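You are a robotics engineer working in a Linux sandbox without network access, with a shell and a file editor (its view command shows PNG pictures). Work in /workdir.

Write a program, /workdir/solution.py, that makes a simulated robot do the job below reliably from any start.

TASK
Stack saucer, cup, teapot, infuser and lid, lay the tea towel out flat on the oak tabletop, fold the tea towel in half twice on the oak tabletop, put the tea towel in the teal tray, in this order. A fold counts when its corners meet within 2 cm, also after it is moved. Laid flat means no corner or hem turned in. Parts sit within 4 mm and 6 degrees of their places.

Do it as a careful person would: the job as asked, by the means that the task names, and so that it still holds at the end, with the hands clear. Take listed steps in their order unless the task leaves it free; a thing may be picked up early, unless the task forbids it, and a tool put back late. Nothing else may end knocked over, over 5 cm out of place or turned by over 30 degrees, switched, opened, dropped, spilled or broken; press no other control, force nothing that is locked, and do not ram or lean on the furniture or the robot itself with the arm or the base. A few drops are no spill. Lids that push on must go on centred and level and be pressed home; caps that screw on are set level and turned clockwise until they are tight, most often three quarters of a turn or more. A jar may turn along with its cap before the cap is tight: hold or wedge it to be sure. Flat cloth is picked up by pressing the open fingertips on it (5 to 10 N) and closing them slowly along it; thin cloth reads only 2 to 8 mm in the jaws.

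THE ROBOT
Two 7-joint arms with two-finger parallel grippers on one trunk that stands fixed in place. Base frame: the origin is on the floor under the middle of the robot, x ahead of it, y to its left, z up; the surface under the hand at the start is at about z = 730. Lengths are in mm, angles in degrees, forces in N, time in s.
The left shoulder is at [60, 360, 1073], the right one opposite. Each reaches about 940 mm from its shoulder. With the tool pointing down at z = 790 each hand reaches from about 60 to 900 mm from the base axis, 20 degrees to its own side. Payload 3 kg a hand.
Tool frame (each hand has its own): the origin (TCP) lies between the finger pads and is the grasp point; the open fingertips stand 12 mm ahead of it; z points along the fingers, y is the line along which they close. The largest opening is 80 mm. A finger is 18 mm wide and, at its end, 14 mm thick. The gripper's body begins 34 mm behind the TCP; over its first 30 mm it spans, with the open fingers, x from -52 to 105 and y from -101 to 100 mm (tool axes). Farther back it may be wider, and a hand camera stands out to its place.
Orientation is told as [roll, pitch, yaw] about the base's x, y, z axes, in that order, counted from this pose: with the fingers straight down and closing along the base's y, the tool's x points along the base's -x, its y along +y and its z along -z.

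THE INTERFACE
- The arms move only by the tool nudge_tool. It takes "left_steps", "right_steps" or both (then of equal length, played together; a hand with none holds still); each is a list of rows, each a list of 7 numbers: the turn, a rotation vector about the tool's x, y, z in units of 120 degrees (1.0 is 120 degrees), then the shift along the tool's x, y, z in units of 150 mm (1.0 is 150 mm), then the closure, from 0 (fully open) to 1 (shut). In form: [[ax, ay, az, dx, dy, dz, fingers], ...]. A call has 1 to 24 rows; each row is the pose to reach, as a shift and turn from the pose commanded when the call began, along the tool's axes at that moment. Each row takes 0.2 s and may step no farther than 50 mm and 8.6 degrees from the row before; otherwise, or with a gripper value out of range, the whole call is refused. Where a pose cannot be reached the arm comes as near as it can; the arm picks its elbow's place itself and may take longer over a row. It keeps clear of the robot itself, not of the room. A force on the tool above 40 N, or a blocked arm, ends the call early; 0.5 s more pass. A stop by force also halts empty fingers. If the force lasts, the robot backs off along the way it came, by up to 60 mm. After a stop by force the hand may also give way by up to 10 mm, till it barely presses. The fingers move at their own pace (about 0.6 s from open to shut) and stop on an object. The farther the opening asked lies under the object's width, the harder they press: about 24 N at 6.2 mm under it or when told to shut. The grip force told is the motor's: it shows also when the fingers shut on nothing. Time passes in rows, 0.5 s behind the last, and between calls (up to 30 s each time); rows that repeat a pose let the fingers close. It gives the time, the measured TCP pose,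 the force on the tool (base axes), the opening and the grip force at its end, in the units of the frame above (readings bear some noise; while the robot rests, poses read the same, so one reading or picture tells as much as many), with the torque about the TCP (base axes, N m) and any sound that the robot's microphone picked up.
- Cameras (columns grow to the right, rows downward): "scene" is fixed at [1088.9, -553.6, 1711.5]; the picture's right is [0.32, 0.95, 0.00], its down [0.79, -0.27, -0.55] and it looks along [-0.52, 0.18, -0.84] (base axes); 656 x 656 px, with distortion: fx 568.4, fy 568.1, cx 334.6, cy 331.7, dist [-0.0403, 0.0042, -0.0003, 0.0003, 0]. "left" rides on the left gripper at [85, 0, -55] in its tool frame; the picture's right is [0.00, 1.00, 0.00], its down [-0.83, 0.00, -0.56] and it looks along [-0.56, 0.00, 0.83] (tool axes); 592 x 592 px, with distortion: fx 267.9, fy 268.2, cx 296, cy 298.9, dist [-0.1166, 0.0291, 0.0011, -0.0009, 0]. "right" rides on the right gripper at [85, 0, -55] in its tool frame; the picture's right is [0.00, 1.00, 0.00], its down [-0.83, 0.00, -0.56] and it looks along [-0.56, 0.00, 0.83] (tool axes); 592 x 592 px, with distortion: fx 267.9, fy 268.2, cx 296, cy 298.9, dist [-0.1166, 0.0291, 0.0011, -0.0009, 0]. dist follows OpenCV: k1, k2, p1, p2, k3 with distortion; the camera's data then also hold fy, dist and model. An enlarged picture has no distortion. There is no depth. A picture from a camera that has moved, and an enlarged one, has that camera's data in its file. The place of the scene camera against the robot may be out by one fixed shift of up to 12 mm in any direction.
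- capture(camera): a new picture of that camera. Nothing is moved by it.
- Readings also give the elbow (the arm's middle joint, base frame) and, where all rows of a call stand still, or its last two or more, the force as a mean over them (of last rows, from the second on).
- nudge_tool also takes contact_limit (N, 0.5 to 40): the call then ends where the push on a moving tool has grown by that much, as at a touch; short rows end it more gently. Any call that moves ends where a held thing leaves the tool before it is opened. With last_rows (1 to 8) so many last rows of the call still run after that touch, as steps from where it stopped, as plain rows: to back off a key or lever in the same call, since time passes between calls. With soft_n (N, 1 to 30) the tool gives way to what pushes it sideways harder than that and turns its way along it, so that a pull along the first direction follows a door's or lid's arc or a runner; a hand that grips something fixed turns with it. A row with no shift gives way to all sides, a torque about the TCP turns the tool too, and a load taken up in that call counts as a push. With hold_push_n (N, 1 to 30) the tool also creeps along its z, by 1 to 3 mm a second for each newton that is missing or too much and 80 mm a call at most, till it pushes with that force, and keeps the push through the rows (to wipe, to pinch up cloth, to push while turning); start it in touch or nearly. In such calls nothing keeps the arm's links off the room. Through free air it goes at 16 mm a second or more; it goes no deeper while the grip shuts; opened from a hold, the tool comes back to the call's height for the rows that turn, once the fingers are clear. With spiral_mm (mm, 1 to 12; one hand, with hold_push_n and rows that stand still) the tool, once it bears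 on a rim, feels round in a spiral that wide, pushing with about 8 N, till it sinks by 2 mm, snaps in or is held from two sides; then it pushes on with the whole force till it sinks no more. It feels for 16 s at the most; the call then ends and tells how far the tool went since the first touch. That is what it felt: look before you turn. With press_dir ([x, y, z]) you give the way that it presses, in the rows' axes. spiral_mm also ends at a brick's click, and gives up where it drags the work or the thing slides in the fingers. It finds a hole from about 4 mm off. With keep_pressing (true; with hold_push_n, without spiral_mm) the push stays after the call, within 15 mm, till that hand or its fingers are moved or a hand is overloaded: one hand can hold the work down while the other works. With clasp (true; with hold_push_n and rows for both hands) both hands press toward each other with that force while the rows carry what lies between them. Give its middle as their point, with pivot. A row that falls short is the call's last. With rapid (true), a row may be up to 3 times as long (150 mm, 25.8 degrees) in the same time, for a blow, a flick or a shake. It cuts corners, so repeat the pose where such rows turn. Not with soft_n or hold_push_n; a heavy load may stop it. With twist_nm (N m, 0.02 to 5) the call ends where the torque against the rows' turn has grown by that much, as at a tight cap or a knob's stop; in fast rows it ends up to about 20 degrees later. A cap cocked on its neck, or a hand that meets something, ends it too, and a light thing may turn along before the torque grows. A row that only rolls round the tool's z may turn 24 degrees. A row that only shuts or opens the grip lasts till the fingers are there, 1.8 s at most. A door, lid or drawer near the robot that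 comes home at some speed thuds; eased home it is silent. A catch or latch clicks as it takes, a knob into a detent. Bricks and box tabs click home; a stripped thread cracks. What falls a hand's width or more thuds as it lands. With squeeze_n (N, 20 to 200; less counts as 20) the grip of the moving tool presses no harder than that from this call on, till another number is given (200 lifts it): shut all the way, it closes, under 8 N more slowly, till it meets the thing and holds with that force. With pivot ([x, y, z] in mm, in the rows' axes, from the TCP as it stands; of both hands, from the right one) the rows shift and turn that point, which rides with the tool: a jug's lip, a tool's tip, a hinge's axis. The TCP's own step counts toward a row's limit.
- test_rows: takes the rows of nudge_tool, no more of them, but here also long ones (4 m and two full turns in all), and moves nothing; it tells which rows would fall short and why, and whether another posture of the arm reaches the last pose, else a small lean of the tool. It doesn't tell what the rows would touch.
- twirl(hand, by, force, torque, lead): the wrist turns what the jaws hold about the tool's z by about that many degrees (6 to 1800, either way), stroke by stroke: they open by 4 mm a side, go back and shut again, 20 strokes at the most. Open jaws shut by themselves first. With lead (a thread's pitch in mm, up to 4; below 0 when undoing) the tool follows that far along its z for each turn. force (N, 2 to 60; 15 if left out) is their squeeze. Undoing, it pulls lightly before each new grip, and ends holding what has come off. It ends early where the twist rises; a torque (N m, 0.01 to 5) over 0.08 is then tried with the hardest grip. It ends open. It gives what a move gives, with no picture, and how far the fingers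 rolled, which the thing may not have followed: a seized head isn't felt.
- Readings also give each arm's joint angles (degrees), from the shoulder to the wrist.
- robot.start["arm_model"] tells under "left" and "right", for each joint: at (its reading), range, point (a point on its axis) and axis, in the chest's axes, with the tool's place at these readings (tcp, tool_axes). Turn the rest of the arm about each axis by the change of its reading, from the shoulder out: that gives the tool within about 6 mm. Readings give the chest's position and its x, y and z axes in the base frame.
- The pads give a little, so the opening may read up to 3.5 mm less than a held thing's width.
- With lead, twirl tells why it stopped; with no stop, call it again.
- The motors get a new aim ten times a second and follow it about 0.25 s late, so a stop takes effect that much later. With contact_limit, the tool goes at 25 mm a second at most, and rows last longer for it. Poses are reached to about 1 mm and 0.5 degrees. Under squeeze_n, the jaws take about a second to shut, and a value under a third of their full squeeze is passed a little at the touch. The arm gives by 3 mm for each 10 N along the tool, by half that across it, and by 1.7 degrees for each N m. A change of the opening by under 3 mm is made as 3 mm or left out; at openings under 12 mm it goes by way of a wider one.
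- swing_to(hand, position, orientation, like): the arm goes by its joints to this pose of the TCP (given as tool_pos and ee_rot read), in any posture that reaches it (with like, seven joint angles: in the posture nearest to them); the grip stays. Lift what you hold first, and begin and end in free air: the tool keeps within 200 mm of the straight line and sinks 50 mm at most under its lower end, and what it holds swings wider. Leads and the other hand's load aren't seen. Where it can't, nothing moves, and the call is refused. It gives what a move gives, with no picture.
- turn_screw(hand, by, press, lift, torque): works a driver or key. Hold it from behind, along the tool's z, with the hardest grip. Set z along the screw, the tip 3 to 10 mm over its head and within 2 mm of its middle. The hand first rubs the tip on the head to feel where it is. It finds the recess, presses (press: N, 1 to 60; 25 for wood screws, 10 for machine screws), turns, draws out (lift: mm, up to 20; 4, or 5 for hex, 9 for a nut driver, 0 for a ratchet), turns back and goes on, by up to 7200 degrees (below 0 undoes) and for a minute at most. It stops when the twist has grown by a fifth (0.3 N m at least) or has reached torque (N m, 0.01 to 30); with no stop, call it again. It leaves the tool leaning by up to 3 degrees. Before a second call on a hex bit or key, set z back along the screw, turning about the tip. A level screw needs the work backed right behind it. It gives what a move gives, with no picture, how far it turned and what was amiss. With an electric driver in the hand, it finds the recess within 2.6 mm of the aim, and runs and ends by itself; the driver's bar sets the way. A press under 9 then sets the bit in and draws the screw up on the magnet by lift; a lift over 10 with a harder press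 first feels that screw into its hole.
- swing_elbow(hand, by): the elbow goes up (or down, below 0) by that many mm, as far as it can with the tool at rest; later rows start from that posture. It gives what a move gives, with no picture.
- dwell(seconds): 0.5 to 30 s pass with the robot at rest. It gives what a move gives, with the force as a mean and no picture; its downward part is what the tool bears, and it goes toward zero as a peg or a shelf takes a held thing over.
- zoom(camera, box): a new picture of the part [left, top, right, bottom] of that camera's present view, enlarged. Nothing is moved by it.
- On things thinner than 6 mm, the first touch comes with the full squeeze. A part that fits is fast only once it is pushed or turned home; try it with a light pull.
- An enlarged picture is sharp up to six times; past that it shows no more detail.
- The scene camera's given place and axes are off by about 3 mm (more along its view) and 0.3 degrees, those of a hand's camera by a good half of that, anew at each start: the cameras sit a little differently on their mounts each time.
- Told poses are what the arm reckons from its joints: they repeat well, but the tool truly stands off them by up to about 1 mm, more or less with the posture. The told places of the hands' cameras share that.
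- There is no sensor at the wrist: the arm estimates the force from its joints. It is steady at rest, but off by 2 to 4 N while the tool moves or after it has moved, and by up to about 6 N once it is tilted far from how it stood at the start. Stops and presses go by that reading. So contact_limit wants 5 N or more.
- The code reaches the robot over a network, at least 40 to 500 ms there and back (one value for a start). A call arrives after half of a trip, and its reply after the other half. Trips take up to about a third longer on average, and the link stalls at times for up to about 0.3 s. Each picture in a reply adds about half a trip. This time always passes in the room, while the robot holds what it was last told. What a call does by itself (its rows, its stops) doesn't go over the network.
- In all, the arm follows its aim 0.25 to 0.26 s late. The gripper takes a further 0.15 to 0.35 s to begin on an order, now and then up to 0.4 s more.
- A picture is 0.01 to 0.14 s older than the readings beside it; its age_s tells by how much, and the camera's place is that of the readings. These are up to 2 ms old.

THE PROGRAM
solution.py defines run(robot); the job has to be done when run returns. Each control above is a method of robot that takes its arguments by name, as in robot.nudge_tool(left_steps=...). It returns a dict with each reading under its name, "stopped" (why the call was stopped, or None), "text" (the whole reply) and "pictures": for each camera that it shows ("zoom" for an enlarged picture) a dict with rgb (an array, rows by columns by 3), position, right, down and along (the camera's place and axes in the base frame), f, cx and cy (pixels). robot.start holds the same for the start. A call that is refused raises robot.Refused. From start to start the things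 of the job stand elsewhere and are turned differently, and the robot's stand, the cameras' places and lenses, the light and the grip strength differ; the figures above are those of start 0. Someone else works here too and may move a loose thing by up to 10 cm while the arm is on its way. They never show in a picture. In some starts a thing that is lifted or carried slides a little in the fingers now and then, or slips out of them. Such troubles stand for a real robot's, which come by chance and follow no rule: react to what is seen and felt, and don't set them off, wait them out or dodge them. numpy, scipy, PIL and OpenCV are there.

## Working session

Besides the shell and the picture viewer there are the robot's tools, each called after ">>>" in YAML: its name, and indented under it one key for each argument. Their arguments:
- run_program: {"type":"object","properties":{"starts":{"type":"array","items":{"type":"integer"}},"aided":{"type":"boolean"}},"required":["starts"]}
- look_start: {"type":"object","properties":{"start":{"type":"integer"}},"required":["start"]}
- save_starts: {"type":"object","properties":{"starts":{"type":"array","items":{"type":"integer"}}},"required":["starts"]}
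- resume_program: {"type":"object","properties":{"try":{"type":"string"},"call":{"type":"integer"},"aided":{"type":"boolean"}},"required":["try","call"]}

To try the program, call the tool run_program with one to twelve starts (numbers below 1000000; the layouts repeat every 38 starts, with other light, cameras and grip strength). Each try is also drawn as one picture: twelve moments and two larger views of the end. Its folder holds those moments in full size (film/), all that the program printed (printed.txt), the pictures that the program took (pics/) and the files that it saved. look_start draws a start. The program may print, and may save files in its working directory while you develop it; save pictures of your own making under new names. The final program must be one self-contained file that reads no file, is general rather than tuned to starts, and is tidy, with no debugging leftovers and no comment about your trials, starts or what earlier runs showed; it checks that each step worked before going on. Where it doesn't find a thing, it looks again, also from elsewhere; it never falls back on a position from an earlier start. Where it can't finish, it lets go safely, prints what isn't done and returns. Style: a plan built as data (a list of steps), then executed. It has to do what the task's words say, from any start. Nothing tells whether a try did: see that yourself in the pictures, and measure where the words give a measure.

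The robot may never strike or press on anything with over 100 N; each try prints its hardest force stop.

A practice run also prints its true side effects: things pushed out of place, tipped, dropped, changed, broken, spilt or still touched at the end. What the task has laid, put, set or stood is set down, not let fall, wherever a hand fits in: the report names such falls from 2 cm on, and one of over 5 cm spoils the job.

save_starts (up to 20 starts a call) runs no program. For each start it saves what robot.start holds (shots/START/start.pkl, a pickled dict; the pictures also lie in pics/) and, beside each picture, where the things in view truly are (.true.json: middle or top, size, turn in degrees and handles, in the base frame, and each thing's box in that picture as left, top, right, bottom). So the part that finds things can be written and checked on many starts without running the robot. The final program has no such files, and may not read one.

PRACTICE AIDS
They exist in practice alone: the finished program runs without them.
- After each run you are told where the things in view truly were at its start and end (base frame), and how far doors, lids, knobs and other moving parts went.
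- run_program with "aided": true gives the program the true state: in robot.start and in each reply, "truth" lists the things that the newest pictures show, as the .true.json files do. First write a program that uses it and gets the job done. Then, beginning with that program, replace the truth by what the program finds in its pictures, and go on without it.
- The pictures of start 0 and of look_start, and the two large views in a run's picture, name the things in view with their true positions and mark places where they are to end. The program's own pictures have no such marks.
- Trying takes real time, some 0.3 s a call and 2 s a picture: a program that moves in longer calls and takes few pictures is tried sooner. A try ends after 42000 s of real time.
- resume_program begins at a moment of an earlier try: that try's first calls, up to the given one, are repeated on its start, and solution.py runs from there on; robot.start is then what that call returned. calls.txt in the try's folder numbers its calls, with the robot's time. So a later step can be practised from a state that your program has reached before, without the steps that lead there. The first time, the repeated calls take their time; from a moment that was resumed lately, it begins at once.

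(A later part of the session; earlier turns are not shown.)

```bash
cd /workdir; cat dev/fold.py
```

```text
# ---------------------------------------------------------------- folding

INSET = 21.0
TILT = 35.0
SCOOP_IN = 6.0
INTO_TRAY = ((160.0, 120.0), (85.0, 125.0), (18.0, 100.0), (-43.0, 55.0), (-39.0, 28.0))
PACKET = TOWEL / 2
HEADINGS = np.arange(-180.0, 180.0, 15.0)


def fold_path(low, brush):
    """The crease's way down, as distances from its end and heights. The hems first brush the table, then trail."""
    return ((low + brush + 30.0, low + 30.0), (low + brush + 10.0, low + 7.0), (low + 10.0, low - 12.0),
            (0.45 * low, 0.6 * low), (0.0, 27.0), (-45.0, 35.0))


@dataclass
class Fold:
    """How a fold is made: the grip and how far in from each end, the way down, the size that it gives, and the pull."""
    grip: Grip
    insets: tuple
    path: tuple
    size: np.ndarray
    pull: float


FIRST_FOLD = Fold(ONE_LAYER, (INSET, INSET), fold_path(194.0, 55.0), TOWEL / (2, 1) + 4.0, 0.0)
SECOND_FOLD = Fold(TWO_LAYERS, (INSET + 6.0, INSET - 4.0), fold_path(120.0, 85.0), PACKET[::-1] + 4.0, 3.0)


def off_free_table(job, points, margin):
    """A cost for cloth that lies at these points, near a tray or the table's edge."""
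    room = np.minimum(clear_of_trays(job, points), -job.table.outside(TABLE_HALF, points))
    return lacking(room, margin, 3.0) + lacking(job.tray.outside(TRAY_HALF, points), 2.0 * margin, 5.0)


def piece_cost(job, middles, angles, size):
    """The same for whole rectangles of this size, with their first side along the headings."""
    return np.max([off_free_table(job, middles + bearing(angles) * u * size[0] + bearing(angles + 90.0) * v * size[1], 16.0)
                   for u, v in product((-0.5, 0.0, 0.5), repeat=2)], 0)


def creasing_cost(job, middles, angles, length):
    """How badly the hands, back to back, could pinch the ends of lines of this length."""
    costs = []
    for line in (angles, angles + 180.0):
        half, places = bearing(line) * (length / 2 - INSET), at_height(middles, TABLE_Z + 22.0)
        stage = {"left": (places - half, line), "right": (places + half, line + 180.0)}
        costs.append(stage_cost(job, stage, 300.0) + sum(chatter_cost(hand, p - half * side / 3) for side, (hand, (p, _)) in zip((1, -1), stage.items())))
    return np.minimum(*costs)


def move_folded(job, frame, goal):
    """Slides the folded towel by its middle from one frame to another, and looks at it there."""
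    turned = wrap(goal.angle - frame.angle)
    slide(job, [(0.0, frame.centre, frame.angle + yaw) for yaw in (0.0, 90.0)], goal.centre - frame.centre, turned)
    job.towel, job.crease = goal.centre, job.crease + turned
    job.outline = see_towel(job, closely=True); miss(job, 'slid')


def check_fold(job, wanted):
    """Checks that the towel's outline is the rectangle that a fold of this size gives."""
    frame, size = job.outline.box(job.crease)
    corners, deepest = job.outline.dents(frame, size)
    note('fold', job.table.local(job.towel), job.table.local(frame.centre), frame.angle - job.table.angle, size, corners, deepest, job.outline.area / wanted.prod(), np.ptp(job.outline.edges_across(frame, 30.0 - size[0] / 2, 15.0)), 'towel'); miss(job, 'fold'); study(job)
    if np.any(np.abs(size - wanted) > (10.0, 15.0)) or max(corners.max(), deepest) > 12.5:
        raise Failed("the towel's edges do not meet")


def line_options(job, ends, gap):
    """Costs and poses for pinching both ends of a line, at best square to it and with the hands back to back."""
    angle, options = heading(ends[1] - ends[0]), []
    ways = [[(0.3 * skew ** 2, end, angle + skew) for skew in (0.0, -9.0, 9.0, -18.0, 18.0)] for end in ends]
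    for order in (ways, ways[::-1]):
        for cost, poses in press_pairs(job, dict(zip(HANDS, order)), gap):
            facing = sum(np.dot(axes[:, 0], np.mean(ends, 0) - p) > 0.0 for p, axes in poses.values())
            options.append((cost + 15.0 * facing, poses))
    return options


def bring_within_reach(job, frame, size):
    """Slides the towel to where both hands can pinch its middle line, the frame's u, if they can't do so well here."""
    middles, angles = job.table.grid(220.0, 140.0, 20.0)[:, :, None], frame.angle + np.arange(-90.0, 91.0, 15.0)
    moving = 60.0 + piece_cost(job, middles, angles, size) + norm(middles - frame.centre) / 10.0 + np.abs(angles - frame.angle) / 5.0
    order = np.argsort(moving + creasing_cost(job, middles, angles, size[0]), axis=None)[RANKS[:11]]
    places = [(0.0, frame)] + [(moving[i, j, k], Frame(middles[i, j, 0], angles[k])) for i, j, k in zip(*np.unravel_index(order, moving.shape))]
    options = []
    for cost, there in places:
        pinches = line_options(job, there.at(np.array([-1.0, 1.0]) * (size[0] / 2 - INSET), 0.0), 60.0)
        options += [(cost + min(more for more, _ in pinches), there, pinches)] if pinches else []
    for cost, there, pinches in sorted(options, key=lambda option: option[0]):
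        with suppress(Stuck):
            reachable(job, sorted(pinches, key=lambda option: option[0])[:2], 60.0)
            break
    else:
        raise Failed("no place was found to fold the towel again")
    note('within', cost, job.table.local(there.centre), there.angle - job.table.angle)
    if there is not frame:
        move_folded(job, frame, there)


def plan_fold(job, hang, path, outlook, tilt):
    """Chooses how the hands, as they stand, lay down a towel that hangs so far; outlook gives the costs of what follows."""
    aim = job.rig.aim
    line = aim["right"][0] - aim["left"][0]
    span = norm(line)
    grid = np.meshgrid(np.arange(-260.0, 201.0, 20.0), np.arange(-160.0, 141.0, 20.0), HEADINGS, (1.0, -1.0))
    u, v, angle, side = (x.ravel() for x in grid)
    grips = [yaw_of(aim[hand][1]) - heading(line) for hand in HANDS]
    lays = Lays(*job.table.at(u, v).T[:2], job.table.angle + angle, side, *grips)
    turned = np.abs(wrap(lays.angle - heading(line)))
    costs = turned / 6.0 + norm(lays.at(0.0, path[0][0]) - at_height(aim["left"][0] + line / 2, TABLE_Z)) / 25.0
    costs += piece_cost(job, lays.at(0.0, (path[1][0] - 10.0) / 2), lays.angle, (span + 2 * INSET, path[1][0] + 10.0))
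    best = np.flatnonzero((costs < 100.0) & (turned < 125.0))
    lays = lays[best]
    stages = lays.stages(span, path)
    costs = costs[best] + sum(stage_cost(job, stages[i], upright, tilt * lays.side)
                              for i, upright in ((0, 50.0), (2, 400.0), (3, 100.0), (4, 150.0), (5, 10.0))) / 2
    for hand in HANDS:
        roll = wrist_roll(hand, *stages[0][hand]) - wrist_roll(hand, aim[hand][0], yaw_of(aim[hand][1]))
        costs += IMPOSSIBLE * (np.abs(roll) > 170.0)
    costs += outlook(lays.at(0.0, hang / 2 - 16.0), lays.onward())
    lift = raised(job, HANDS, path[0][1] + 5.0)
    return lays[choose(job, "lay the fold down", costs,
                       lambda index: legs_through(job, [lift] + lays[index].stages(span, path), tilt * lays[index].side))], tilt


def lay_fold(job, lay, tilt, way):
    """Lifts the pinched line and pulls it taut, till both halves hang together, and lays them down.

    The half that comes to lie below takes the longer way round the bend at the table. Tools that are tilted toward
    the trailing cloth add a bend the other way, which evens that out.
    """
    line = job.rig.aim["right"][0] - job.rig.aim["left"][0]
    lift = {hand: (p + unit(line) * side * way.pull / 2, yaw)
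            for side, (hand, (p, yaw)) in zip((-1, 1), raised(job, HANDS, way.path[0][1] + 5.0).items())}
    *stages, tipping = lay.stages(norm(line) + way.pull, way.path)
    convey(job, [lift] + stages, 28.0, tilt * lay.side); miss(job, 'down', lay.onward())
    note('tilt', tilt, [np.degrees(np.arcsin(-axes[:, 2] @ bearing(lay.onward()))) for _, axes in poses_of(stages[2], tilt * lay.side).values()])
    release(job, HANDS, 24.0, [tipping])


def fold(job, angle, way, outlook):
    """Folds the towel on the middle line that runs about along a heading, and checks the outline that this gives.

    A pleat that has not taken every layer is smoothed out and made again with a harder push.
    """
    grip = way.grip
    for push in grip.push + np.array([0.0, 3.0, 6.0]):
        frame, size = job.outline.box(angle)
        places = (size[0] / 2 - np.array(way.insets)) * (-1.0, 1.0)
        ends = [frame.at(u, job.outline.edges_across(frame, u * 0.8).mean()) for u in places]
        note('ends', [job.table.local(e) for e in ends], 'towel')
        poses = reachable(job, line_options(job, ends, grip.gap), grip.gap)
        job.go(above(poses, grip.gap))
        try:
            lay, tilt = plan_fold(job, way.size[0], way.path, outlook, TILT)
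        except Stuck:
            lay, tilt = plan_fold(job, way.size[0], way.path, outlook, TILT / 3)
        if pinch(job, poses, replace(grip, push=push)):
            break
        miss(job, 'thin')
        release(job, HANDS, grip.narrow)
        press(job, poses, grip.narrow, push, grip.gap + 6.0)
        release(job, HANDS, grip.gap + 6.0)
        job.outline = see_towel(job, closely=True); miss(job, 'smoothed')
    else:
        raise Failed("the towel's middle line was not gripped")
    miss(job, 'pinched', heading(poses["right"][0] - poses["left"][0]) - 90.0 * lay.side)
    job.crease = float(lay.onward())
    lay_fold(job, lay, tilt, way)
    job.towel = lay.at(0.0, way.size[0] / 2 - 16.0)
    job.outline = see_towel(job, closely=True)
    check_fold(job, way.size)


def fold_across(job):
    """Folds the flat towel so that its short edges meet, at best with its far end on top, since that may curl up."""
    def outlook(middles, creases):
        return np.minimum(creasing_cost(job, middles, creases, PACKET[0]), 80.0) + 10.0 * bearing(creases) @ job.table.u + 10.0

    fold(job, job.table.angle + 90.0, FIRST_FOLD, outlook)


def tray_frame(job):
    """The teal tray's frame, with v pointing to the free part of the table."""
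    return Frame(job.tray.centre, job.table.angle + wrap(job.tray.angle - job.table.angle, 180.0))


def boarding_cost(job, middles, creases):
    """How far packets lie from the place beside the tray, with the crease toward it, from which they go in."""
    tray = tray_frame(job)
    return np.minimum(np.abs(wrap(creases - tray.angle + 90.0)) / 2.0, 25.0) + norm(middles - tray.at(0.0, 220.0)) / 15.0


def fold_again(job):
    """Folds the towel at right angles to its first crease."""
    bring_within_reach(job, *job.outline.box(job.crease))
    fold(job, job.crease, SECOND_FOLD, partial(boarding_cost, job))


def board_tray(job, tray):
    """Takes the packet by its last crease and draws it over the rim into the tray. Tells whether it was gripped."""
    frame, size = job.outline.box(job.crease)
    if abs(wrap(frame.angle - tray.angle + 90.0)) > 20.0 or abs(tray.local(frame.centre)[0]) > 50.0:
        move_folded(job, frame, Frame(tray.at(0.0, 225.0), tray.angle - 90.0))
        frame, size = job.outline.box(job.crease)
    grip = frame.at(size[0] / 2 - SCOOP_IN, 0.0)
    options = [option for hand in HANDS for option in press_poses(job, hand, [(0.0, grip, frame.angle + 90.0)], SCOOP.gap)]

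    def stages_of(poses):
        (hand, (p, axes)), = poses.items()
        yaw = yaw_of(axes) + tray.angle - 90.0 - frame.angle
        return [{hand: (p + UP * 25.0, yaw_of(axes))}] + [{hand: (tray.at(0.0, v, h), yaw)} for v, h in INTO_TRAY]

    poses = reachable(job, [(cost + sum(stage_cost(job, x) for x in stages_of(poses)[1:4]), poses) for cost, poses in options], SCOOP.gap)
    gripped = pinch(job, poses, SCOOP)
    miss(job, 'scoop')
    if gripped:
        convey(job, stages_of(poses)[:3], step=20.0); miss(job, 'rim'); convey(job, stages_of(poses)[3:], step=20.0); miss(job, 'in')
        job.towel = tray.centre
    release(job, list(poses), 26.0)
    return gripped


def put_away(job):
    """Puts the packet in the tray and checks that it lies there as it was folded."""
    see_tray(job)
    tray = tray_frame(job)
    for _ in range(4):
        if board_tray(job, tray):
            break
        job.outline = see_towel(job, closely=True)
        check_fold(job, SECOND_FOLD.size)
    else:
        raise Failed("the packet was not gripped")
    job.outline = see_towel(job, closely=True)
    frame, size = job.outline.box(tray.angle - 90.0)
    note('tray', tray.local(job.outline.rim).min(0)[:2], tray.local(job.outline.rim).max(0)[:2], size, *job.outline.dents(frame, size), 'towel'); miss(job, 'tray'); study(job)
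    if tray.outside(TRAY_HALF, job.outline.rim).max() > 3.0:
        raise Failed("the towel does not lie inside the tray")
    job.crease = tray.angle - 90.0
    check_fold(job, SECOND_FOLD.size)
```

```bash
cd /workdir; cat dev/towel.py | head -c 29500
```

```text
# ---------------------------------------------------------------- finding corners in the air

DIAGONAL = 456.0


def beside(tip, toward, back, up, lean):
    return tip - bearing(toward) * back + UP * up, tool_axes(toward, lean)


def approach(hand, tip):
    """The heading along which a hand can best reach up to a point in the air."""
    swing = np.interp(norm((tip - SHOULDER[hand])[:2]), (350.0, 550.0, 650.0, 750.0), (80.0, 60.0, 42.0, 36.0))
    return azimuth(hand, tip) + (swing if hand == "right" else -swing)


def looking_poses(hand, tip):
    side = 1.0 if hand == "right" else -1.0
    return [beside(tip, approach(hand, tip) + side * swing, 215.0, 110.0, 85.0) for swing in (22.0, 0.0, -22.0)]


def reaching_poses(tip, toward):
    """Poses that bring the fingers, pointing upward, round a hanging corner from below."""
    return [beside(tip, toward, *place) for place in ((170.0, -30.0, 120.0), (15.0, -40.0, 125.0), (0.0, 20.0, 125.0))]


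def legs_to_look(job, hand, tip):
    first, *rest = looking_poses(hand, tip)
    return [{hand: pose} for pose in job.rig.route(hand, job.rig.aim[hand], first, OPEN) + rest]


def hang_up(job, holder, twist):
    """Lifts the towel clear of the table, to where the other hand can reach its lower end. Gives that place."""
    taker, options = other(holder), []
    for u, v, h in product(np.arange(-200.0, -39.0, 40.0), np.arange(-100.0, 261.0, 40.0), (300.0, 345.0, 390.0)):
        tip = job.table.at(u, v, h)
        if pointing_for_reach(holder, tip + UP * DIAGONAL)[1]:
            room = min(arm_room(job, taker, *pose) for pose in reaching_poses(tip, approach(taker, tip))[:2])
            distance = norm((tip - SHOULDER[taker])[:2])
            options.append((norm(tip - job.table.at(-100.0, -20.0, 300.0)) / 10.0 + lacking(room, 60.0, 5.0)
                            + lacking(130.0, abs(distance - 570.0), 20.0), tip))
    options.sort(key=lambda option: option[0])
    job.rig.raise_elbows(holder)
    for rank in RANKS[RANKS < len(options)]:
        tip = options[rank][1]
        toward = approach(taker, tip)
        stages = [raised(job, [holder], 300.0), {holder: (tip + UP * DIAGONAL, toward + 180.0 + twist)}]
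        reaching = [{taker: pose} for pose in reaching_poses(tip, toward)]
        if job.rig.can(legs_through(job, stages) + legs_to_look(job, taker, tip) + reaching):
            note('station', holder, rank, options[rank][0], job.table.local(tip))
            convey(job, stages)
            return tip
    raise Stuck("no place was found to hang the towel")


def find_lowest_corner(job, hand, guess):
    """Looks at the hanging towel from three sides, and again if it ends far from the guess or not plainly in a corner."""
    for last in (False, True):
        legs, views = legs_to_look(job, hand, guess), []
        if not job.rig.can(legs):
            break
        for part in (legs[:-2], legs[-2:-1], legs[-1:]):
            job.rig.play(part + [{hand: ()}])
            views.append(job.rig.capture(hand))
            note('look', 'low')
        tip, is_corner = lowest_point(views, guess)
        note('lowest', tip, 'low', is_corner, 'length', norm(tip - job.rig.aim[other(hand)][0]))
        if abs(tip[2] - guess[2]) < 110.0 and (is_corner or last):
            return tip, is_corner
        guess = at_height(guess, np.clip(tip[2] - 30.0, guess[2] + 10.0, guess[2] + 170.0))
    raise Failed("the lower end of the hanging towel was not found")


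def levelling_legs(job, taker, tip, toward):
    """Legs that swing two hands from one above the other to side by side, with the tools turning downward."""
    holder = other(taker)
    top = job.rig.aim[holder][0]
    span, legs = np.clip(norm(top - tip) - 70.0, 250.0, 370.0), []
    for share in (1 / 3, 2 / 3, 1.0):
        line = bearing(toward) * np.sin(share * np.pi / 2) + UP * np.cos(share * np.pi / 2)
        middle = at_height((top + tip) / 2, np.interp(share, (0, 1), ((top + tip)[2] / 2, tip[2] + 120.0)))
        legs.append(poses_of({taker: (middle - line * span / 2, toward), holder: (middle + line * span / 2, toward + 180.0)}))
        if share < 1.0:
            legs[-1][taker] = beside(middle - line * span / 2, toward, 0.0, 0.0, 125.0 * (1.0 - share))
    return legs


def take_lowest_corner(job, holder, twist):
    """Hangs the towel from one hand and takes its lowest corner with the other. Gives how far down that hung."""
    rig, taker = job.rig, other(holder)
    tip, is_corner = find_lowest_corner(job, taker, hang_up(job, holder, twist))
    length = norm(tip - rig.aim[holder][0])
    for swing in (0.0, 12.0, -12.0, 24.0, -24.0):
        toward = approach(taker, tip) + swing
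        poses, levelling = reaching_poses(tip, toward), levelling_legs(job, taker, tip, toward)
        if min(arm_room(job, taker, *pose) for pose in poses) > 10.0 and rig.can([{taker: pose} for pose in poses] + levelling):
            break
    else:
        raise Failed("the hand does not get to the hanging corner")
    rig.move(taker, *poses[:2])
    rig.move(taker, poses[2], (), (None, None, 0.0), step=22.0)
    note('air', swing, rig.width(taker), 'held', rig.capture(taker))
    if not job.holds(taker):
        rig.move(taker, (None, None, OPEN), *poses[1::-1], looking_poses(taker, tip)[1])
        raise Failed("the hanging corner was not gripped")
    if not rig.play(levelling, step=40.0, persist=3) or not all(map(job.holds, HANDS)):
        raise Failed("the towel slipped out of the fingers")
    note('level', 'held')
    job.cornered = job.cornered | {taker} if is_corner else job.cornered - {taker}
    return length


def hand_over(job, keeper):
    """Brings both hands close together high above the table and lets one of them go."""
    rig, hand, path = job.rig, other(keeper), ((0.0, 630.0),)
    span = np.clip(norm(rig.aim["left"][0] - rig.aim["right"][0]) - 10.0, 190.0, 250.0)
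    lays = lays_over(job, np.arange(-260.0, -19.0, 40.0), np.arange(-100.0, 121.0, 40.0), np.arange(-150.0, -29.0, 20.0), 1.0)
    here = {hand: p for hand, (p, _) in rig.aim.items()}
    costs = sum(norm(p - here[hand]) for hand, (p, _) in lays.stages(span, path)[0].items()) / 30.0
    costs += lacking(-job.table.outside(TABLE_HALF, lays.at(0.0, 0.0)), 100.0)
    try:
        lay = best_lay(job, "hand the towel over", lays, costs, span, path)
    except Stuck:
        release(job, [hand], OPEN)
        job.park(hand)
        return
    convey(job, [raised(job, HANDS, LIFT)] + lay.stages(span, path))
    rig.move(hand, (None, None, OPEN))
    p, yaw = lay.stages(510.0, path)[0][hand]
    rig.move(hand, (p, leant_for_reach(hand, p, yaw)))


# ---------------------------------------------------------------- laying the towel out

SHORT_SPAN = 295.0
LIFT = 200.0
FLAT_AT = -73.0
SPREAD = ((405.0, 425.0), (400.0, 392.0), (280.0, 320.0), (125.0, 180.0), (50.0, 108.0), (15.0, 62.0), (0.0, 40.0))


@dataclass
class Trail:
    """How two hands trail the towel on the table: how far apart they are, and their way as distances back and heights.

    hem gives how deep the cloth hangs at distances from the middle between them, and corner where the corner a
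    short edge from a hand then lies, from that middle toward the hand and back.
    """
    span: float
    path: tuple
    hem: tuple
    corner: tuple


BY_DIAGONAL = Trail(450.0, ((253.0, 275.0), (245.0, 215.0), (125.0, 150.0), (0.0, 62.0)), ((109.0, 230.0), (222.0, 46.0)), (105.0, 158.0))
BY_LONG_EDGE = Trail(350.0, ((290.0, 310.0), (282.0, 245.0), (140.0, 165.0), (0.0, 62.0)), ((200.0, 230.0), (262.0, 0.0)), (180.0, 220.0))


def pinching_cost(job, hand, points, spread):
    """A cost for how badly a hand could pinch at points that may turn out so far from these."""
    return (lacking(spare_reach(hand, at_height(points, TABLE_Z + 14.0)), spread - 15.0)
            + lacking(norm((points - SHOULDER[hand])[..., :2]), spread + 420.0, 12.0)
            + lacking(clear_of_trays(job, points), spread + 45.0, 4.0)
            + lacking(-job.table.outside(TABLE_HALF, points), spread + 15.0, 4.0)
            + lacking(clear_of_china(job, points), spread + 70.0, 6.0))


class Lays:
    """Ways for both hands to lay the towel down, moving square to the line between them with the cloth trailing.

    Each has the middle between the hands at its end, the heading from the left hand to the right one, and each
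    hand's yaw against that line.
    """

    def __init__(self, *fields):
        self.fields = np.broadcast_arrays(*fields)
        self.x, self.y, self.angle, self.side, *self.grips = self.fields

    def __getitem__(self, index):
        return Lays(*(field[index] for field in self.fields))

    def at(self, along, back, h=0.0):
        middle = np.stack([self.x, self.y, np.full_like(self.x, TABLE_Z + h)], -1)
        return middle + bearing(self.angle) * along + bearing(self.angle + 90.0 * self.side) * back

    def onward(self):
        return self.angle - 90.0 * self.side

    def stages(self, span, path):
        return [{hand: (self.at(way * span / 2, back, h), self.angle + grip)
                 for hand, way, grip in zip(HANDS, (-1, 1), self.grips)} for back, h in path]


def lays_over(job, us, vs, angles, side):
    u, v, angle = (x.ravel() for x in np.meshgrid(us, vs, angles))
    return Lays(*job.table.at(u, v).T[:2], job.table.angle + angle, side, 0.0, 0.0)


def best_lay(job, what, lays, costs, span, path, twisting=None):
    """Chooses among lays with their costs, and with yaws that twist the cloth little more than is asked by hand."""
    aim = job.rig.aim
    line = heading(aim["right"][0] - aim["left"][0])
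    asked = [(twisting or {}).get(hand, 0.0) for hand in HANDS]
    reach = sum(lacking(spare_reach(hand, p), -60.0, 20.0)
                for stage in lays.stages(span, path[::3]) for hand, (p, _) in stage.items())
    best = np.argsort(costs + reach)[:120, None, None]
    twists = np.meshgrid(*[np.arange(-90.0, 91.0, 30.0)] * 2)
    lays = Lays(*lays[best].fields[:4], *(yaw_of(aim[hand][1]) - line + x + twist for hand, x, twist in zip(HANDS, asked, twists)))
    stages = lays.stages(span, path)
    costs = costs[best] + sum((twist / 20.0) ** 2 for twist in twists) + sum(stage_cost(job, x) for x in stages) / 3
    for hand, x in zip(HANDS, asked):
        roll = wrist_roll(hand, *stages[0][hand]) - wrist_roll(hand, aim[hand][0], yaw_of(aim[hand][1]))
        costs += IMPOSSIBLE * (np.abs(roll - x) > 190.0)
    lift = raised(job, HANDS, LIFT)
    return lays[choose(job, what, costs, lambda index: legs_through(job, [lift] + lays[index].stages(span, path)))]


def hang_taut(job, lay, path, longest):
    """Lifts the towel to the start of a path and pulls it taut. Gives how far apart the hands then are."""
    span = norm(job.rig.aim["left"][0] - job.rig.aim["right"][0])
    convey(job, [raised(job, HANDS, LIFT)] + lay.stages(np.clip(span - 15.0, 190.0, longest - 85.0), path[:1]))
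    return stretch(job, longest)


def across_line(pinches, line):
    """Ways to pinch, with a cost where the pleat would not run along a line."""
    return [(cost + 12.0 * np.sin(np.radians(yaw - heading(line))) ** 2, point, yaw) for cost, point, yaw in pinches]


def take_two(job, pairs, limit=300.0):
    """Pinches the best of some pairs (cost, tip, tip) with both hands. Tells whether they got to one."""
    options = []
    for cost, *tips in pairs:
        for order in (tips, tips[::-1]):
            line = order[1].point - order[0].point
            ways = {hand: across_line(tip.pinches, line) for hand, tip in zip(HANDS, order)}
            turned = lacking(70.0, abs(wrap(heading(line) - job.table.angle + 90.0)), 4.0)
            lifted = crowding(*(arm_balls(hand, tip.point + UP * LIFT, -UP, heading(line)) for hand, tip in zip(HANDS, order)))
            options += [(cost + more + turned + lifted, poses) for more, poses in press_pairs(job, ways, NIP.gap)]
    try:
        poses = reachable(job, [option for option in options if option[0] < limit], NIP.gap)
    except Failed:
        return False
    job.respread += 1
    if not pinch(job, poses, NIP):
        raise Failed("the towel was not gripped by both hands")
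    return True


def take_anywhere(job, outline):
    """Pinches the towel with one hand, at best on a square corner far from its middle."""
    ways = [(cost + abs(tip.angle - 90.0) / 6.0 + (240.0 - norm(tip.point - outline.middle)) / 4.0, point, yaw)
            for tip in outline.tips() for cost, point, yaw in tip.pinches]
    ways += [(110.0, outline.middle, yaw) for yaw in (0.0, 60.0, 120.0)]
    if not pinch(job, reachable(job, [x for hand in HANDS for x in press_poses(job, hand, ways, NIP.gap)], NIP.gap), NIP):
        raise Failed("the towel was not gripped")


def next_corner(lays, trail, keeper, back=None):
    """Where the corner a short edge from the keeper's lies, once the towel has been trailed."""
    return lays.at(trail.corner[0] * (1.0 if keeper == "right" else -1.0), back or trail.corner[1])


def lifting_cost(job, stage):
    """The cost of a stage once the hands have risen from it with the towel."""
    return stage_cost(job, {hand: (at_height(p, TABLE_Z + LIFT), yaw) for hand, (p, yaw) in stage.items()})


def edge_cost(job, keeper, held, yaw, corner, spread):
    """The cost of pinching a corner while the keeper holds the one next to it, and of lifting both."""
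    hand, line = other(keeper), heading(held - corner)
    stages = [{hand: (at_height(corner, TABLE_Z + 14.0), line + half_turn), keeper: (held, yaw)} for half_turn in (0.0, 180.0)]
    return pinching_cost(job, hand, corner, spread) + np.min([stage_cost(job, x) + lifting_cost(job, x) for x in stages], 0) / 2


def plan_trailing(job, trail, trusted):
    """The hand that had best keep its corner, preferably a trusted one, and the ways with their costs to trail the towel.

    Which flap comes out on top changes with the keeper and with the way of trailing, so a choice that has failed is
    not made again at once.
    """
    grid = np.meshgrid(np.arange(-220.0, 161.0, 20.0), np.arange(-180.0, 141.0, 20.0), np.arange(-135.0, -44.0, 15.0), (1.0, -1.0))
    u, v, angle, side = (x.ravel() for x in grid)
    every = Lays(*job.table.at(u, v).T[:2], job.table.angle + angle, side, 0.0, 180.0)
    plans = []
    for keeper in HANDS:
        touchdown = next_corner(every, trail, keeper, trail.path[1][0] + 15.0)
        costs = lacking(np.minimum(-job.table.outside(TABLE_HALF, touchdown), clear_of_trays(job, touchdown)), 50.0, 4.0)
        costs += np.abs(angle + 90.0) / 10.0 + 60.0 * (keeper not in trusted)
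        costs += 70.0 * (trail is BY_DIAGONAL and winding(keeper, side) == job.winding)
        for (back, h), along in product(trail.path, np.linspace(-230.0, 230.0, 9)):
            hem = every.at(along, back, h - min(h, np.interp(abs(along), *trail.hem)))
            costs += lacking(clear_of_china(job, hem), 45.0, 5.0)
        best = np.argsort(costs + pinching_cost(job, other(keeper), next_corner(every, trail, keeper), 40.0))[:900]
        lays = every[best]
        stages = lays.stages(trail.span, trail.path)
        costs = costs[best] + edge_cost(job, keeper, *stages[-1][keeper], next_corner(lays, trail, keeper), 40.0)
        whole = costs + sum(stage_cost(job, stages[i]) for i in (0, 2, 3)) / 3
        best = np.argsort(whole)[:100]
        plans.append((whole.min(), keeper, lays[best], costs[best]))
    note('trail cost', [plan[0] for plan in plans], sorted(trusted), job.winding)
    return min(plans, key=lambda plan: plan[0])[1:]


def winding(keeper, side):
    return side if keeper == "left" else -side


def lay_trailing(job, trail, keeper, lays, costs):
    """Pulls the towel taut between the hands and trails what hangs below on the table. Gives the way it took."""
    lay = best_lay(job, "trail the towel", lays, costs, trail.span, trail.path)
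    span = hang_taut(job, lay, trail.path, trail.span + 32.0) - 8.0
    note('crown' if trail is BY_DIAGONAL else 'longedge', 'held', keeper, lay.side)
    if span > DIAGONAL - 2.0:
        job.cornered = set(HANDS)
    convey(job, lay.stages(span, trail.path), step=30.0)
    return lay


def lean_away(job, keeper, place):
    """Leans the keeper's tool so that its arm leaves room over a place."""
    p, axes = job.rig.aim[keeper]
    for aside in (0.5, 0.25):
        leant = leant_for_reach(keeper, p, yaw_of(axes), unit(at_height(place - p, 0.0)) * aside)
        if job.clearance(p, leant, 0.0, job.posts()) > 20.0 and job.rig.can([{keeper: (p, leant)}]):
            job.rig.move(keeper, (p, leant))
            return


def make_room(job, keeper, corner, edge):
    """Moves the keeper so that the other hand can pinch the corner an edge away, drawing that along if need be.

    Gives the corner's new place.
    """
    job.park(other(keeper))
    p, axes = job.rig.aim[keeper]
    places = Frame(p, 0.0).grid(180.0, 180.0, 20.0, 62.0)
    away = at_height(places - corner, 0.0)
    drawn = np.maximum(norm(away) - edge + 32.0, 0.0)
    corners = corner + unit(away) * drawn[..., None]
    stage = {keeper: (places, yaw_of(axes) + wrap(heading(away) - heading(p - corner)))}
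    costs = edge_cost(job, keeper, *stage[keeper], corners, 20.0) + norm(places - p) / 8.0 + drawn / 5.0
    costs += lacking(norm(away), edge - 55.0) + lacking(norm(places - p), 70.0, 5.0)
    index = choose(job, "make room at the towel's corner", costs, lambda index: legs_through(job, [candidate(index, costs.shape, stage)]))
    convey(job, [candidate(index, costs.shape, stage)], step=25.0)
    return corners[index]


def free_corners(job, held, places):
    """The corners that lie free near places, given by the lengths of their edges to a held one: (cost, edge, tip)."""
    tips, found = Outline([job.look(np.mean(list(places.values()), 0), 370.0)], job.table).tips(), []
    note('tips', [job.table.local(x) for x in places.values()], [(job.table.local(tip.point)[:2].astype(int), int(tip.angle), int(min(tip.free, 999))) for tip in tips], 'towel')
    for (edge, place), tip in product(places.items(), tips):
        off = norm(tip.point - place)
        if edge - 130.0 < norm(tip.point - held) < edge + 5.0 and off < 110.0 and abs(tip.angle - 95.0) < 28.0 and tip.free > 57.0:
            found.append((off / 5.0 + abs(tip.angle - 95.0) + lacking(tip.free, 85.0, 2.5) + (edge - TOWEL[1]) / 2.5, edge, tip))
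    return sorted(found, key=lambda option: option[0])


def take_next_corner(job, keeper, places):
    """Lets the other hand go and pinches with it a corner next to the keeper's. Gives the length of that edge."""
    hand, grip, cramped = other(keeper), NIP, False
    for _ in range(4):
        lean_away(job, keeper, places[min(places)])
        release(job, [hand] if job.rig.gap[hand] < OPEN else [])
        held = at_height(job.rig.aim[keeper][0], TABLE_Z)
        corners, options = free_corners(job, held, places), []
        if not corners:
            raise Failed("the towel's next corner did not show")
        for doubt, edge, tip in corners:
            ways = across_line(tip.pinches, tip.point - held) * bool(clear_of_trays(job, tip.point) > 0.0)
            for cost, poses in press_poses(job, hand, ways, grip.gap):
                cost += lifting_cost(job, stage_of({keeper: job.rig.aim[keeper], **poses})) / 2
                options += [(cost + doubt, poses)] * bool(cramped or cost < 110.0)
        try:
            poses = reachable(job, options, grip.gap)
        except Failed:
            _, edge, tip = corners[0]
            places, cramped = {edge: make_room(job, keeper, tip.point, edge)}, True
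            continue
        _, edge, tip = min(corners, key=lambda corner: norm(corner[2].point - poses[hand][0]))
        if pinch(job, poses, grip):
            return edge
        places, grip = {edge: tip.point}, WIDE_NIP
    raise Failed("the towel's next corner was not gripped")


def lane(job):
    """The line between the trays, as a place along the table's v, that the towel is best laid along and folded on."""
    vs = np.arange(-120.0, 120.0, 4.0)
    lines = job.table.at(np.linspace(-270.0, 120.0, 14), vs[:, None])
    room = clear_of_trays(job, lines).min(1)
    costs = lacking(room, TOWEL[1] / 2 + 45.0, 20.0) + lacking(room, TOWEL[1] / 2 + 10.0, 1.0)
    costs += creasing_cost(job, job.table.at(FLAT_AT, vs), np.full_like(vs, job.table.angle + 90.0), TOWEL[1]) / 4.0
    return vs[np.argmin(costs)]


def spread(job, keeper=None):
    """Draws the towel by the two held corners onto the table, and lets them drop just past its near edge.

    If it does not come out in its full width, a corner that was taken in the air may be twisted: it is turned.
    """
    middle = lane(job)
    lays = lays_over(job, np.arange(-342.0, -279.0, 12.0), middle + np.arange(-48.0, 25.0, 12.0), -90.0, 1.0)
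    u, v, _ = job.table.local(lays.at(0.0, 0.0)).T
    costs = np.abs(u + 318.0) / 2.0 + np.abs(v - middle) / 2.0
    costs += lacking(clear_of_trays(job, job.table.at(-100.0, v)), TOWEL[1] / 2 + 10.0, 3.0)
    for twist in (0.0, -150.0, 300.0) if keeper else (0.0,):
        lay = best_lay(job, "spread the towel", lays, costs, 235.0, SPREAD, {keeper: twist * job.winding})
        span = hang_taut(job, lay, SPREAD, SHORT_SPAN + 10.0)
        if span > SHORT_SPAN:
            raise Failed("the hands did not have a short edge of the towel")
        note('edge', 'held', keeper, twist * job.winding, [int(wrap(g)) for g in lay.grips])
        convey(job, lay.stages(span - 6.0, SPREAD), step=30.0)
        job.towel = lay.at(0.0, 200.0)
        width = scene_width(job, Frame(lay.at(0.0, 275.0), job.table.angle))
        note('share', width, 'towel')
        if width > TOWEL[1] - 35.0:
            break
        convey(job, lay.stages(span - 6.0, SPREAD[2::-1]))
        if width < 60.0:
            break
    if width <= TOWEL[1] - 35.0:
        raise Failed("the towel did not open on the table")
    job.winding = 0.0
    apart = lay.stages(span + 60.0, ((-8.0, 48.0),))
    clear = all(job.clearance(*pose, 50.0, job.posts()) > 15.0 for pose in poses_of(apart[0]).values())
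    release(job, HANDS, 50.0, apart * clear)


def slide(job, ways, shift, turned=0.0):
    """Presses on the cloth in one of some ways (a cost, the middle, the yaw) and slides it, turning as well."""
    posts, options = job.posts(), []
    for hand in HANDS:
        for cost, poses in press_poses(job, hand, ways, OPEN):
            p, axes = poses[hand]
            final = turn(UP, turned) @ axes
            if abs(wrist_roll(hand, p + shift, yaw_of(final)) - wrist_roll(hand, p, yaw_of(axes)) - turned) < 120.0:
                options.append((cost + pressing_cost(job, hand, p + shift, final, OPEN, posts), poses))
    poses = reachable(job, options, OPEN)
    (hand, (_, axes)), = poses.items()
    press(job, poses, OPEN, 6.5)
    job.rig.move(hand, (job.rig.aim[hand][0] + shift, turn(UP, turned) @ axes), (), step=13.0, swing=7.0,
                 hold_push_n=6.5, press_dir=[float(x) for x in -axes[2]])
    release(job, [hand], OPEN)


def draw_onto_table(job):
    """Draws the towel by its far end until the near end has come up over the table's edge."""
    outline = see_towel(job)
    note('laid', outline, 'towel')
    u, v, _ = job.table.local(outline.rim).T
    if u.max() < -170.0:
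        raise Failed("too little of the towel lay on the table")
    middles = [np.mean([v[band].min(), v[band].max()]) if band.any() else 0.0
               for band in (np.abs(u - u.max() + 60.0) < 30.0, np.abs(u + 240.0) < 20.0)]
    end = np.median(u[(u > u.max() - 90.0) & (np.abs(v - middles[0]) < 60.0) | (u == u.max())])
    skew = np.clip(np.degrees(np.arctan2(middles[0] - middles[1], max(end + 180.0, 150.0))), -10.0, 10.0)
    point = job.table.at(end - 20.0, middles[0])
    goal = job.table.at(FLAT_AT + TOWEL[0] / 2 - 20.0, np.clip(lane(job), middles[0] - 25.0, middles[0] + 25.0))
    note('draw', skew, job.table.local(point), job.table.local(goal))
    slide(job, [(0.0, point, job.table.angle + skew)], goal - point, -skew)
    job.towel = goal - job.table.u * 180.0


def set_down_cloth(job):
    """Opens the hands, after laying whatever cloth they hold on the free part of the table."""
    holders = sorted((hand for hand in HANDS if job.holds(hand)), key=lambda hand: spare_reach(hand, job.table.at(-100.0, 0.0, 50.0)))
    release(job, [hand for hand in HANDS if hand not in holders[-1:] and job.rig.gap[hand] < OPEN], OPEN)
    for hand in holders[-1:]:
        with suppress(Stuck):
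            job.park(other(hand))
        ends = job.table.grid(200.0, 120.0, 20.0)[:, :, None]
        yaws = yaw_of(job.rig.aim[hand][1]) + np.array([0.0, -60.0, 60.0])
        stages = [{hand: (ends + job.table.u * u + UP * h, yaws)} for u, h in ((160.0, 470.0), (150.0, 330.0), (0.0, 35.0))]
        costs = sum(stage_cost(job, stage) for stage in stages) + norm(ends - job.table.at(-150.0, -20.0)) / 5.0
        costs += lacking(clear_of_china(job, ends), 130.0) + lacking(-job.table.outside(TABLE_HALF, ends), 80.0)
        lift = raised(job, [hand], 300.0)

        def legs_of(index):
            return legs_through(job, [lift] + [candidate(index, costs.shape, stage) for stage in stages])

        with suppress(Failed):
            job.rig.play(legs_of(choose(job, "set the towel down", costs, legs_of)), step=35.0, persist=4)
        job.towel = at_height(job.rig.aim[hand][0], TABLE_Z) + job.table.u * 80.0
        release(job, [hand], OPEN)


def short_edges(outline):
    """Pairs of square corners, with costs, that lie a short edge apart on a towel that is mostly open."""
    pairs = []
    for a, b in combinations(outline.tips(), 2):
        flaws = abs(norm(a.point - b.point) - TOWEL[1]), abs(a.angle - 90.0), abs(b.angle - 90.0)
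        depth = abs(np.cross(unit(a.point - b.point), outline.middle - a.point)[2])
        if outline.area > 0.65 * TOWEL.prod() and flaws[0] < 40.0 and max(flaws[1:]) < 22.0 and depth > 145.0:
            pairs.append((sum(flaws) / 2.0, a, b))
    return pairs


def leave_diagonal(job, keeper, lays, costs):
    """From both hands on a diagonal, gets to a short edge, by way of a long one if the other corner lies covered.

    Gives the hand that still has a corner which was taken in the air, if any.
    """
    lay = lay_trailing(job, BY_DIAGONAL, keeper, lays, costs)
    job.winding = winding(keeper, lay.side)
    places = {edge: next_corner(lay, BY_DIAGONAL, hand) for edge, hand in zip(TOWEL, (other(keeper), keeper))}
    if take_next_corner(job, keeper, places) == TOWEL[1]:
        return keeper
    second, lays, costs = plan_trailing(job, BY_LONG_EDGE, {other(keeper)})
    lay = lay_trailing(job, BY_LONG_EDGE, second, lays, costs)
    take_next_corner(job, second, {TOWEL[1]: next_corner(lay, BY_LONG_EDGE, second)})
    return keeper if second == keeper else None


def take_short_edge(job):
    """From the towel in one hand or both, gets to both holding the ends of a short edge. Gives what leave_diagonal gives."""
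    holder = max((hand for hand in HANDS if job.holds(hand)), key=lambda hand: hand in job.cornered)
    for count in range(4):
        taker = other(holder)
        if job.holds(taker):
            hand_over(job, holder)
        else:
            release(job, [taker] if job.rig.gap[taker] < OPEN else [], OPEN)
            job.park(taker)
        if job.rig.twisted(taker):
            job.park(taker)
        length, holder = take_lowest_corner(job, holder, (-70.0, 0.0, 70.0)[job.rounds % 3]), taker
        if length > 410.0 - 10.0 * count:
            keeper, lays, costs = plan_trailing(job, BY_DIAGONAL, job.cornered)
            if keeper in job.cornered or count:
                return leave_diagonal(job, keeper, lays, costs)
    raise Failed("the towel did not hang open")


def far_edge(job, outline):
    """The same for the far end of a towel that is nearly flat. Spread by that end, it is turned over."""
    frame, size = outline.box(job.table.angle)
    tips = []
    for side in (-1.0, 1.0):
        point = outline.rim[np.argmin(norm(outline.rim - frame.at(size[0] / 2, side * size[1] / 2)))]
        middle = point - frame.u * 30.0 - frame.v * side * 14.0
        tips.append(Tip(point, 90.0, [(abs(skew) / 3.0, middle, frame.angle + 90.0 + skew) for skew in np.arange(-40.0, 41.0, 20.0)]))
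    nearly_flat = outline.area > 0.8 * TOWEL.prod() and size[0] > size[1] and norm(tips[0].point - tips[1].point) > 215.0
    return [(0.0, *tips)] * bool(nearly_flat)


def take_far_edge(job):
    """Pinches the far corners of a towel that is nearly flat, after sliding it nearer if they are out of reach."""
    pairs, (frame, _) = far_edge(job, job.outline), job.outline.box(job.table.angle)
    u, v, _ = job.table.local(frame.centre)
    if not pairs or u < FLAT_AT - 40.0:
        return take_two(job, pairs)
    if take_two(job, pairs, 90.0):
        return True
    job.towel = job.table.at(FLAT_AT - 65.0, np.clip(0.0, v - 25.0, v + 25.0))
    slide(job, [(x / 5.0, frame.at(x - 100.0, 0.0), frame.angle) for x in (0.0, 50.0, 100.0)], job.towel - frame.centre)
    job.outline = see_towel(job)
    return take_two(job, far_edge(job, job.outline))


def open_out(job):
    """One round of getting a short edge into the hands and spreading the towel by it."""
    job.rounds, keeper = job.rounds + 1, None
    if len(job.free_hands()) < 2:
        keeper = take_short_edge(job)
    elif not (job.respread < 2 and take_far_edge(job) or job.respread == 0 and take_two(job, short_edges(job.outlin
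```

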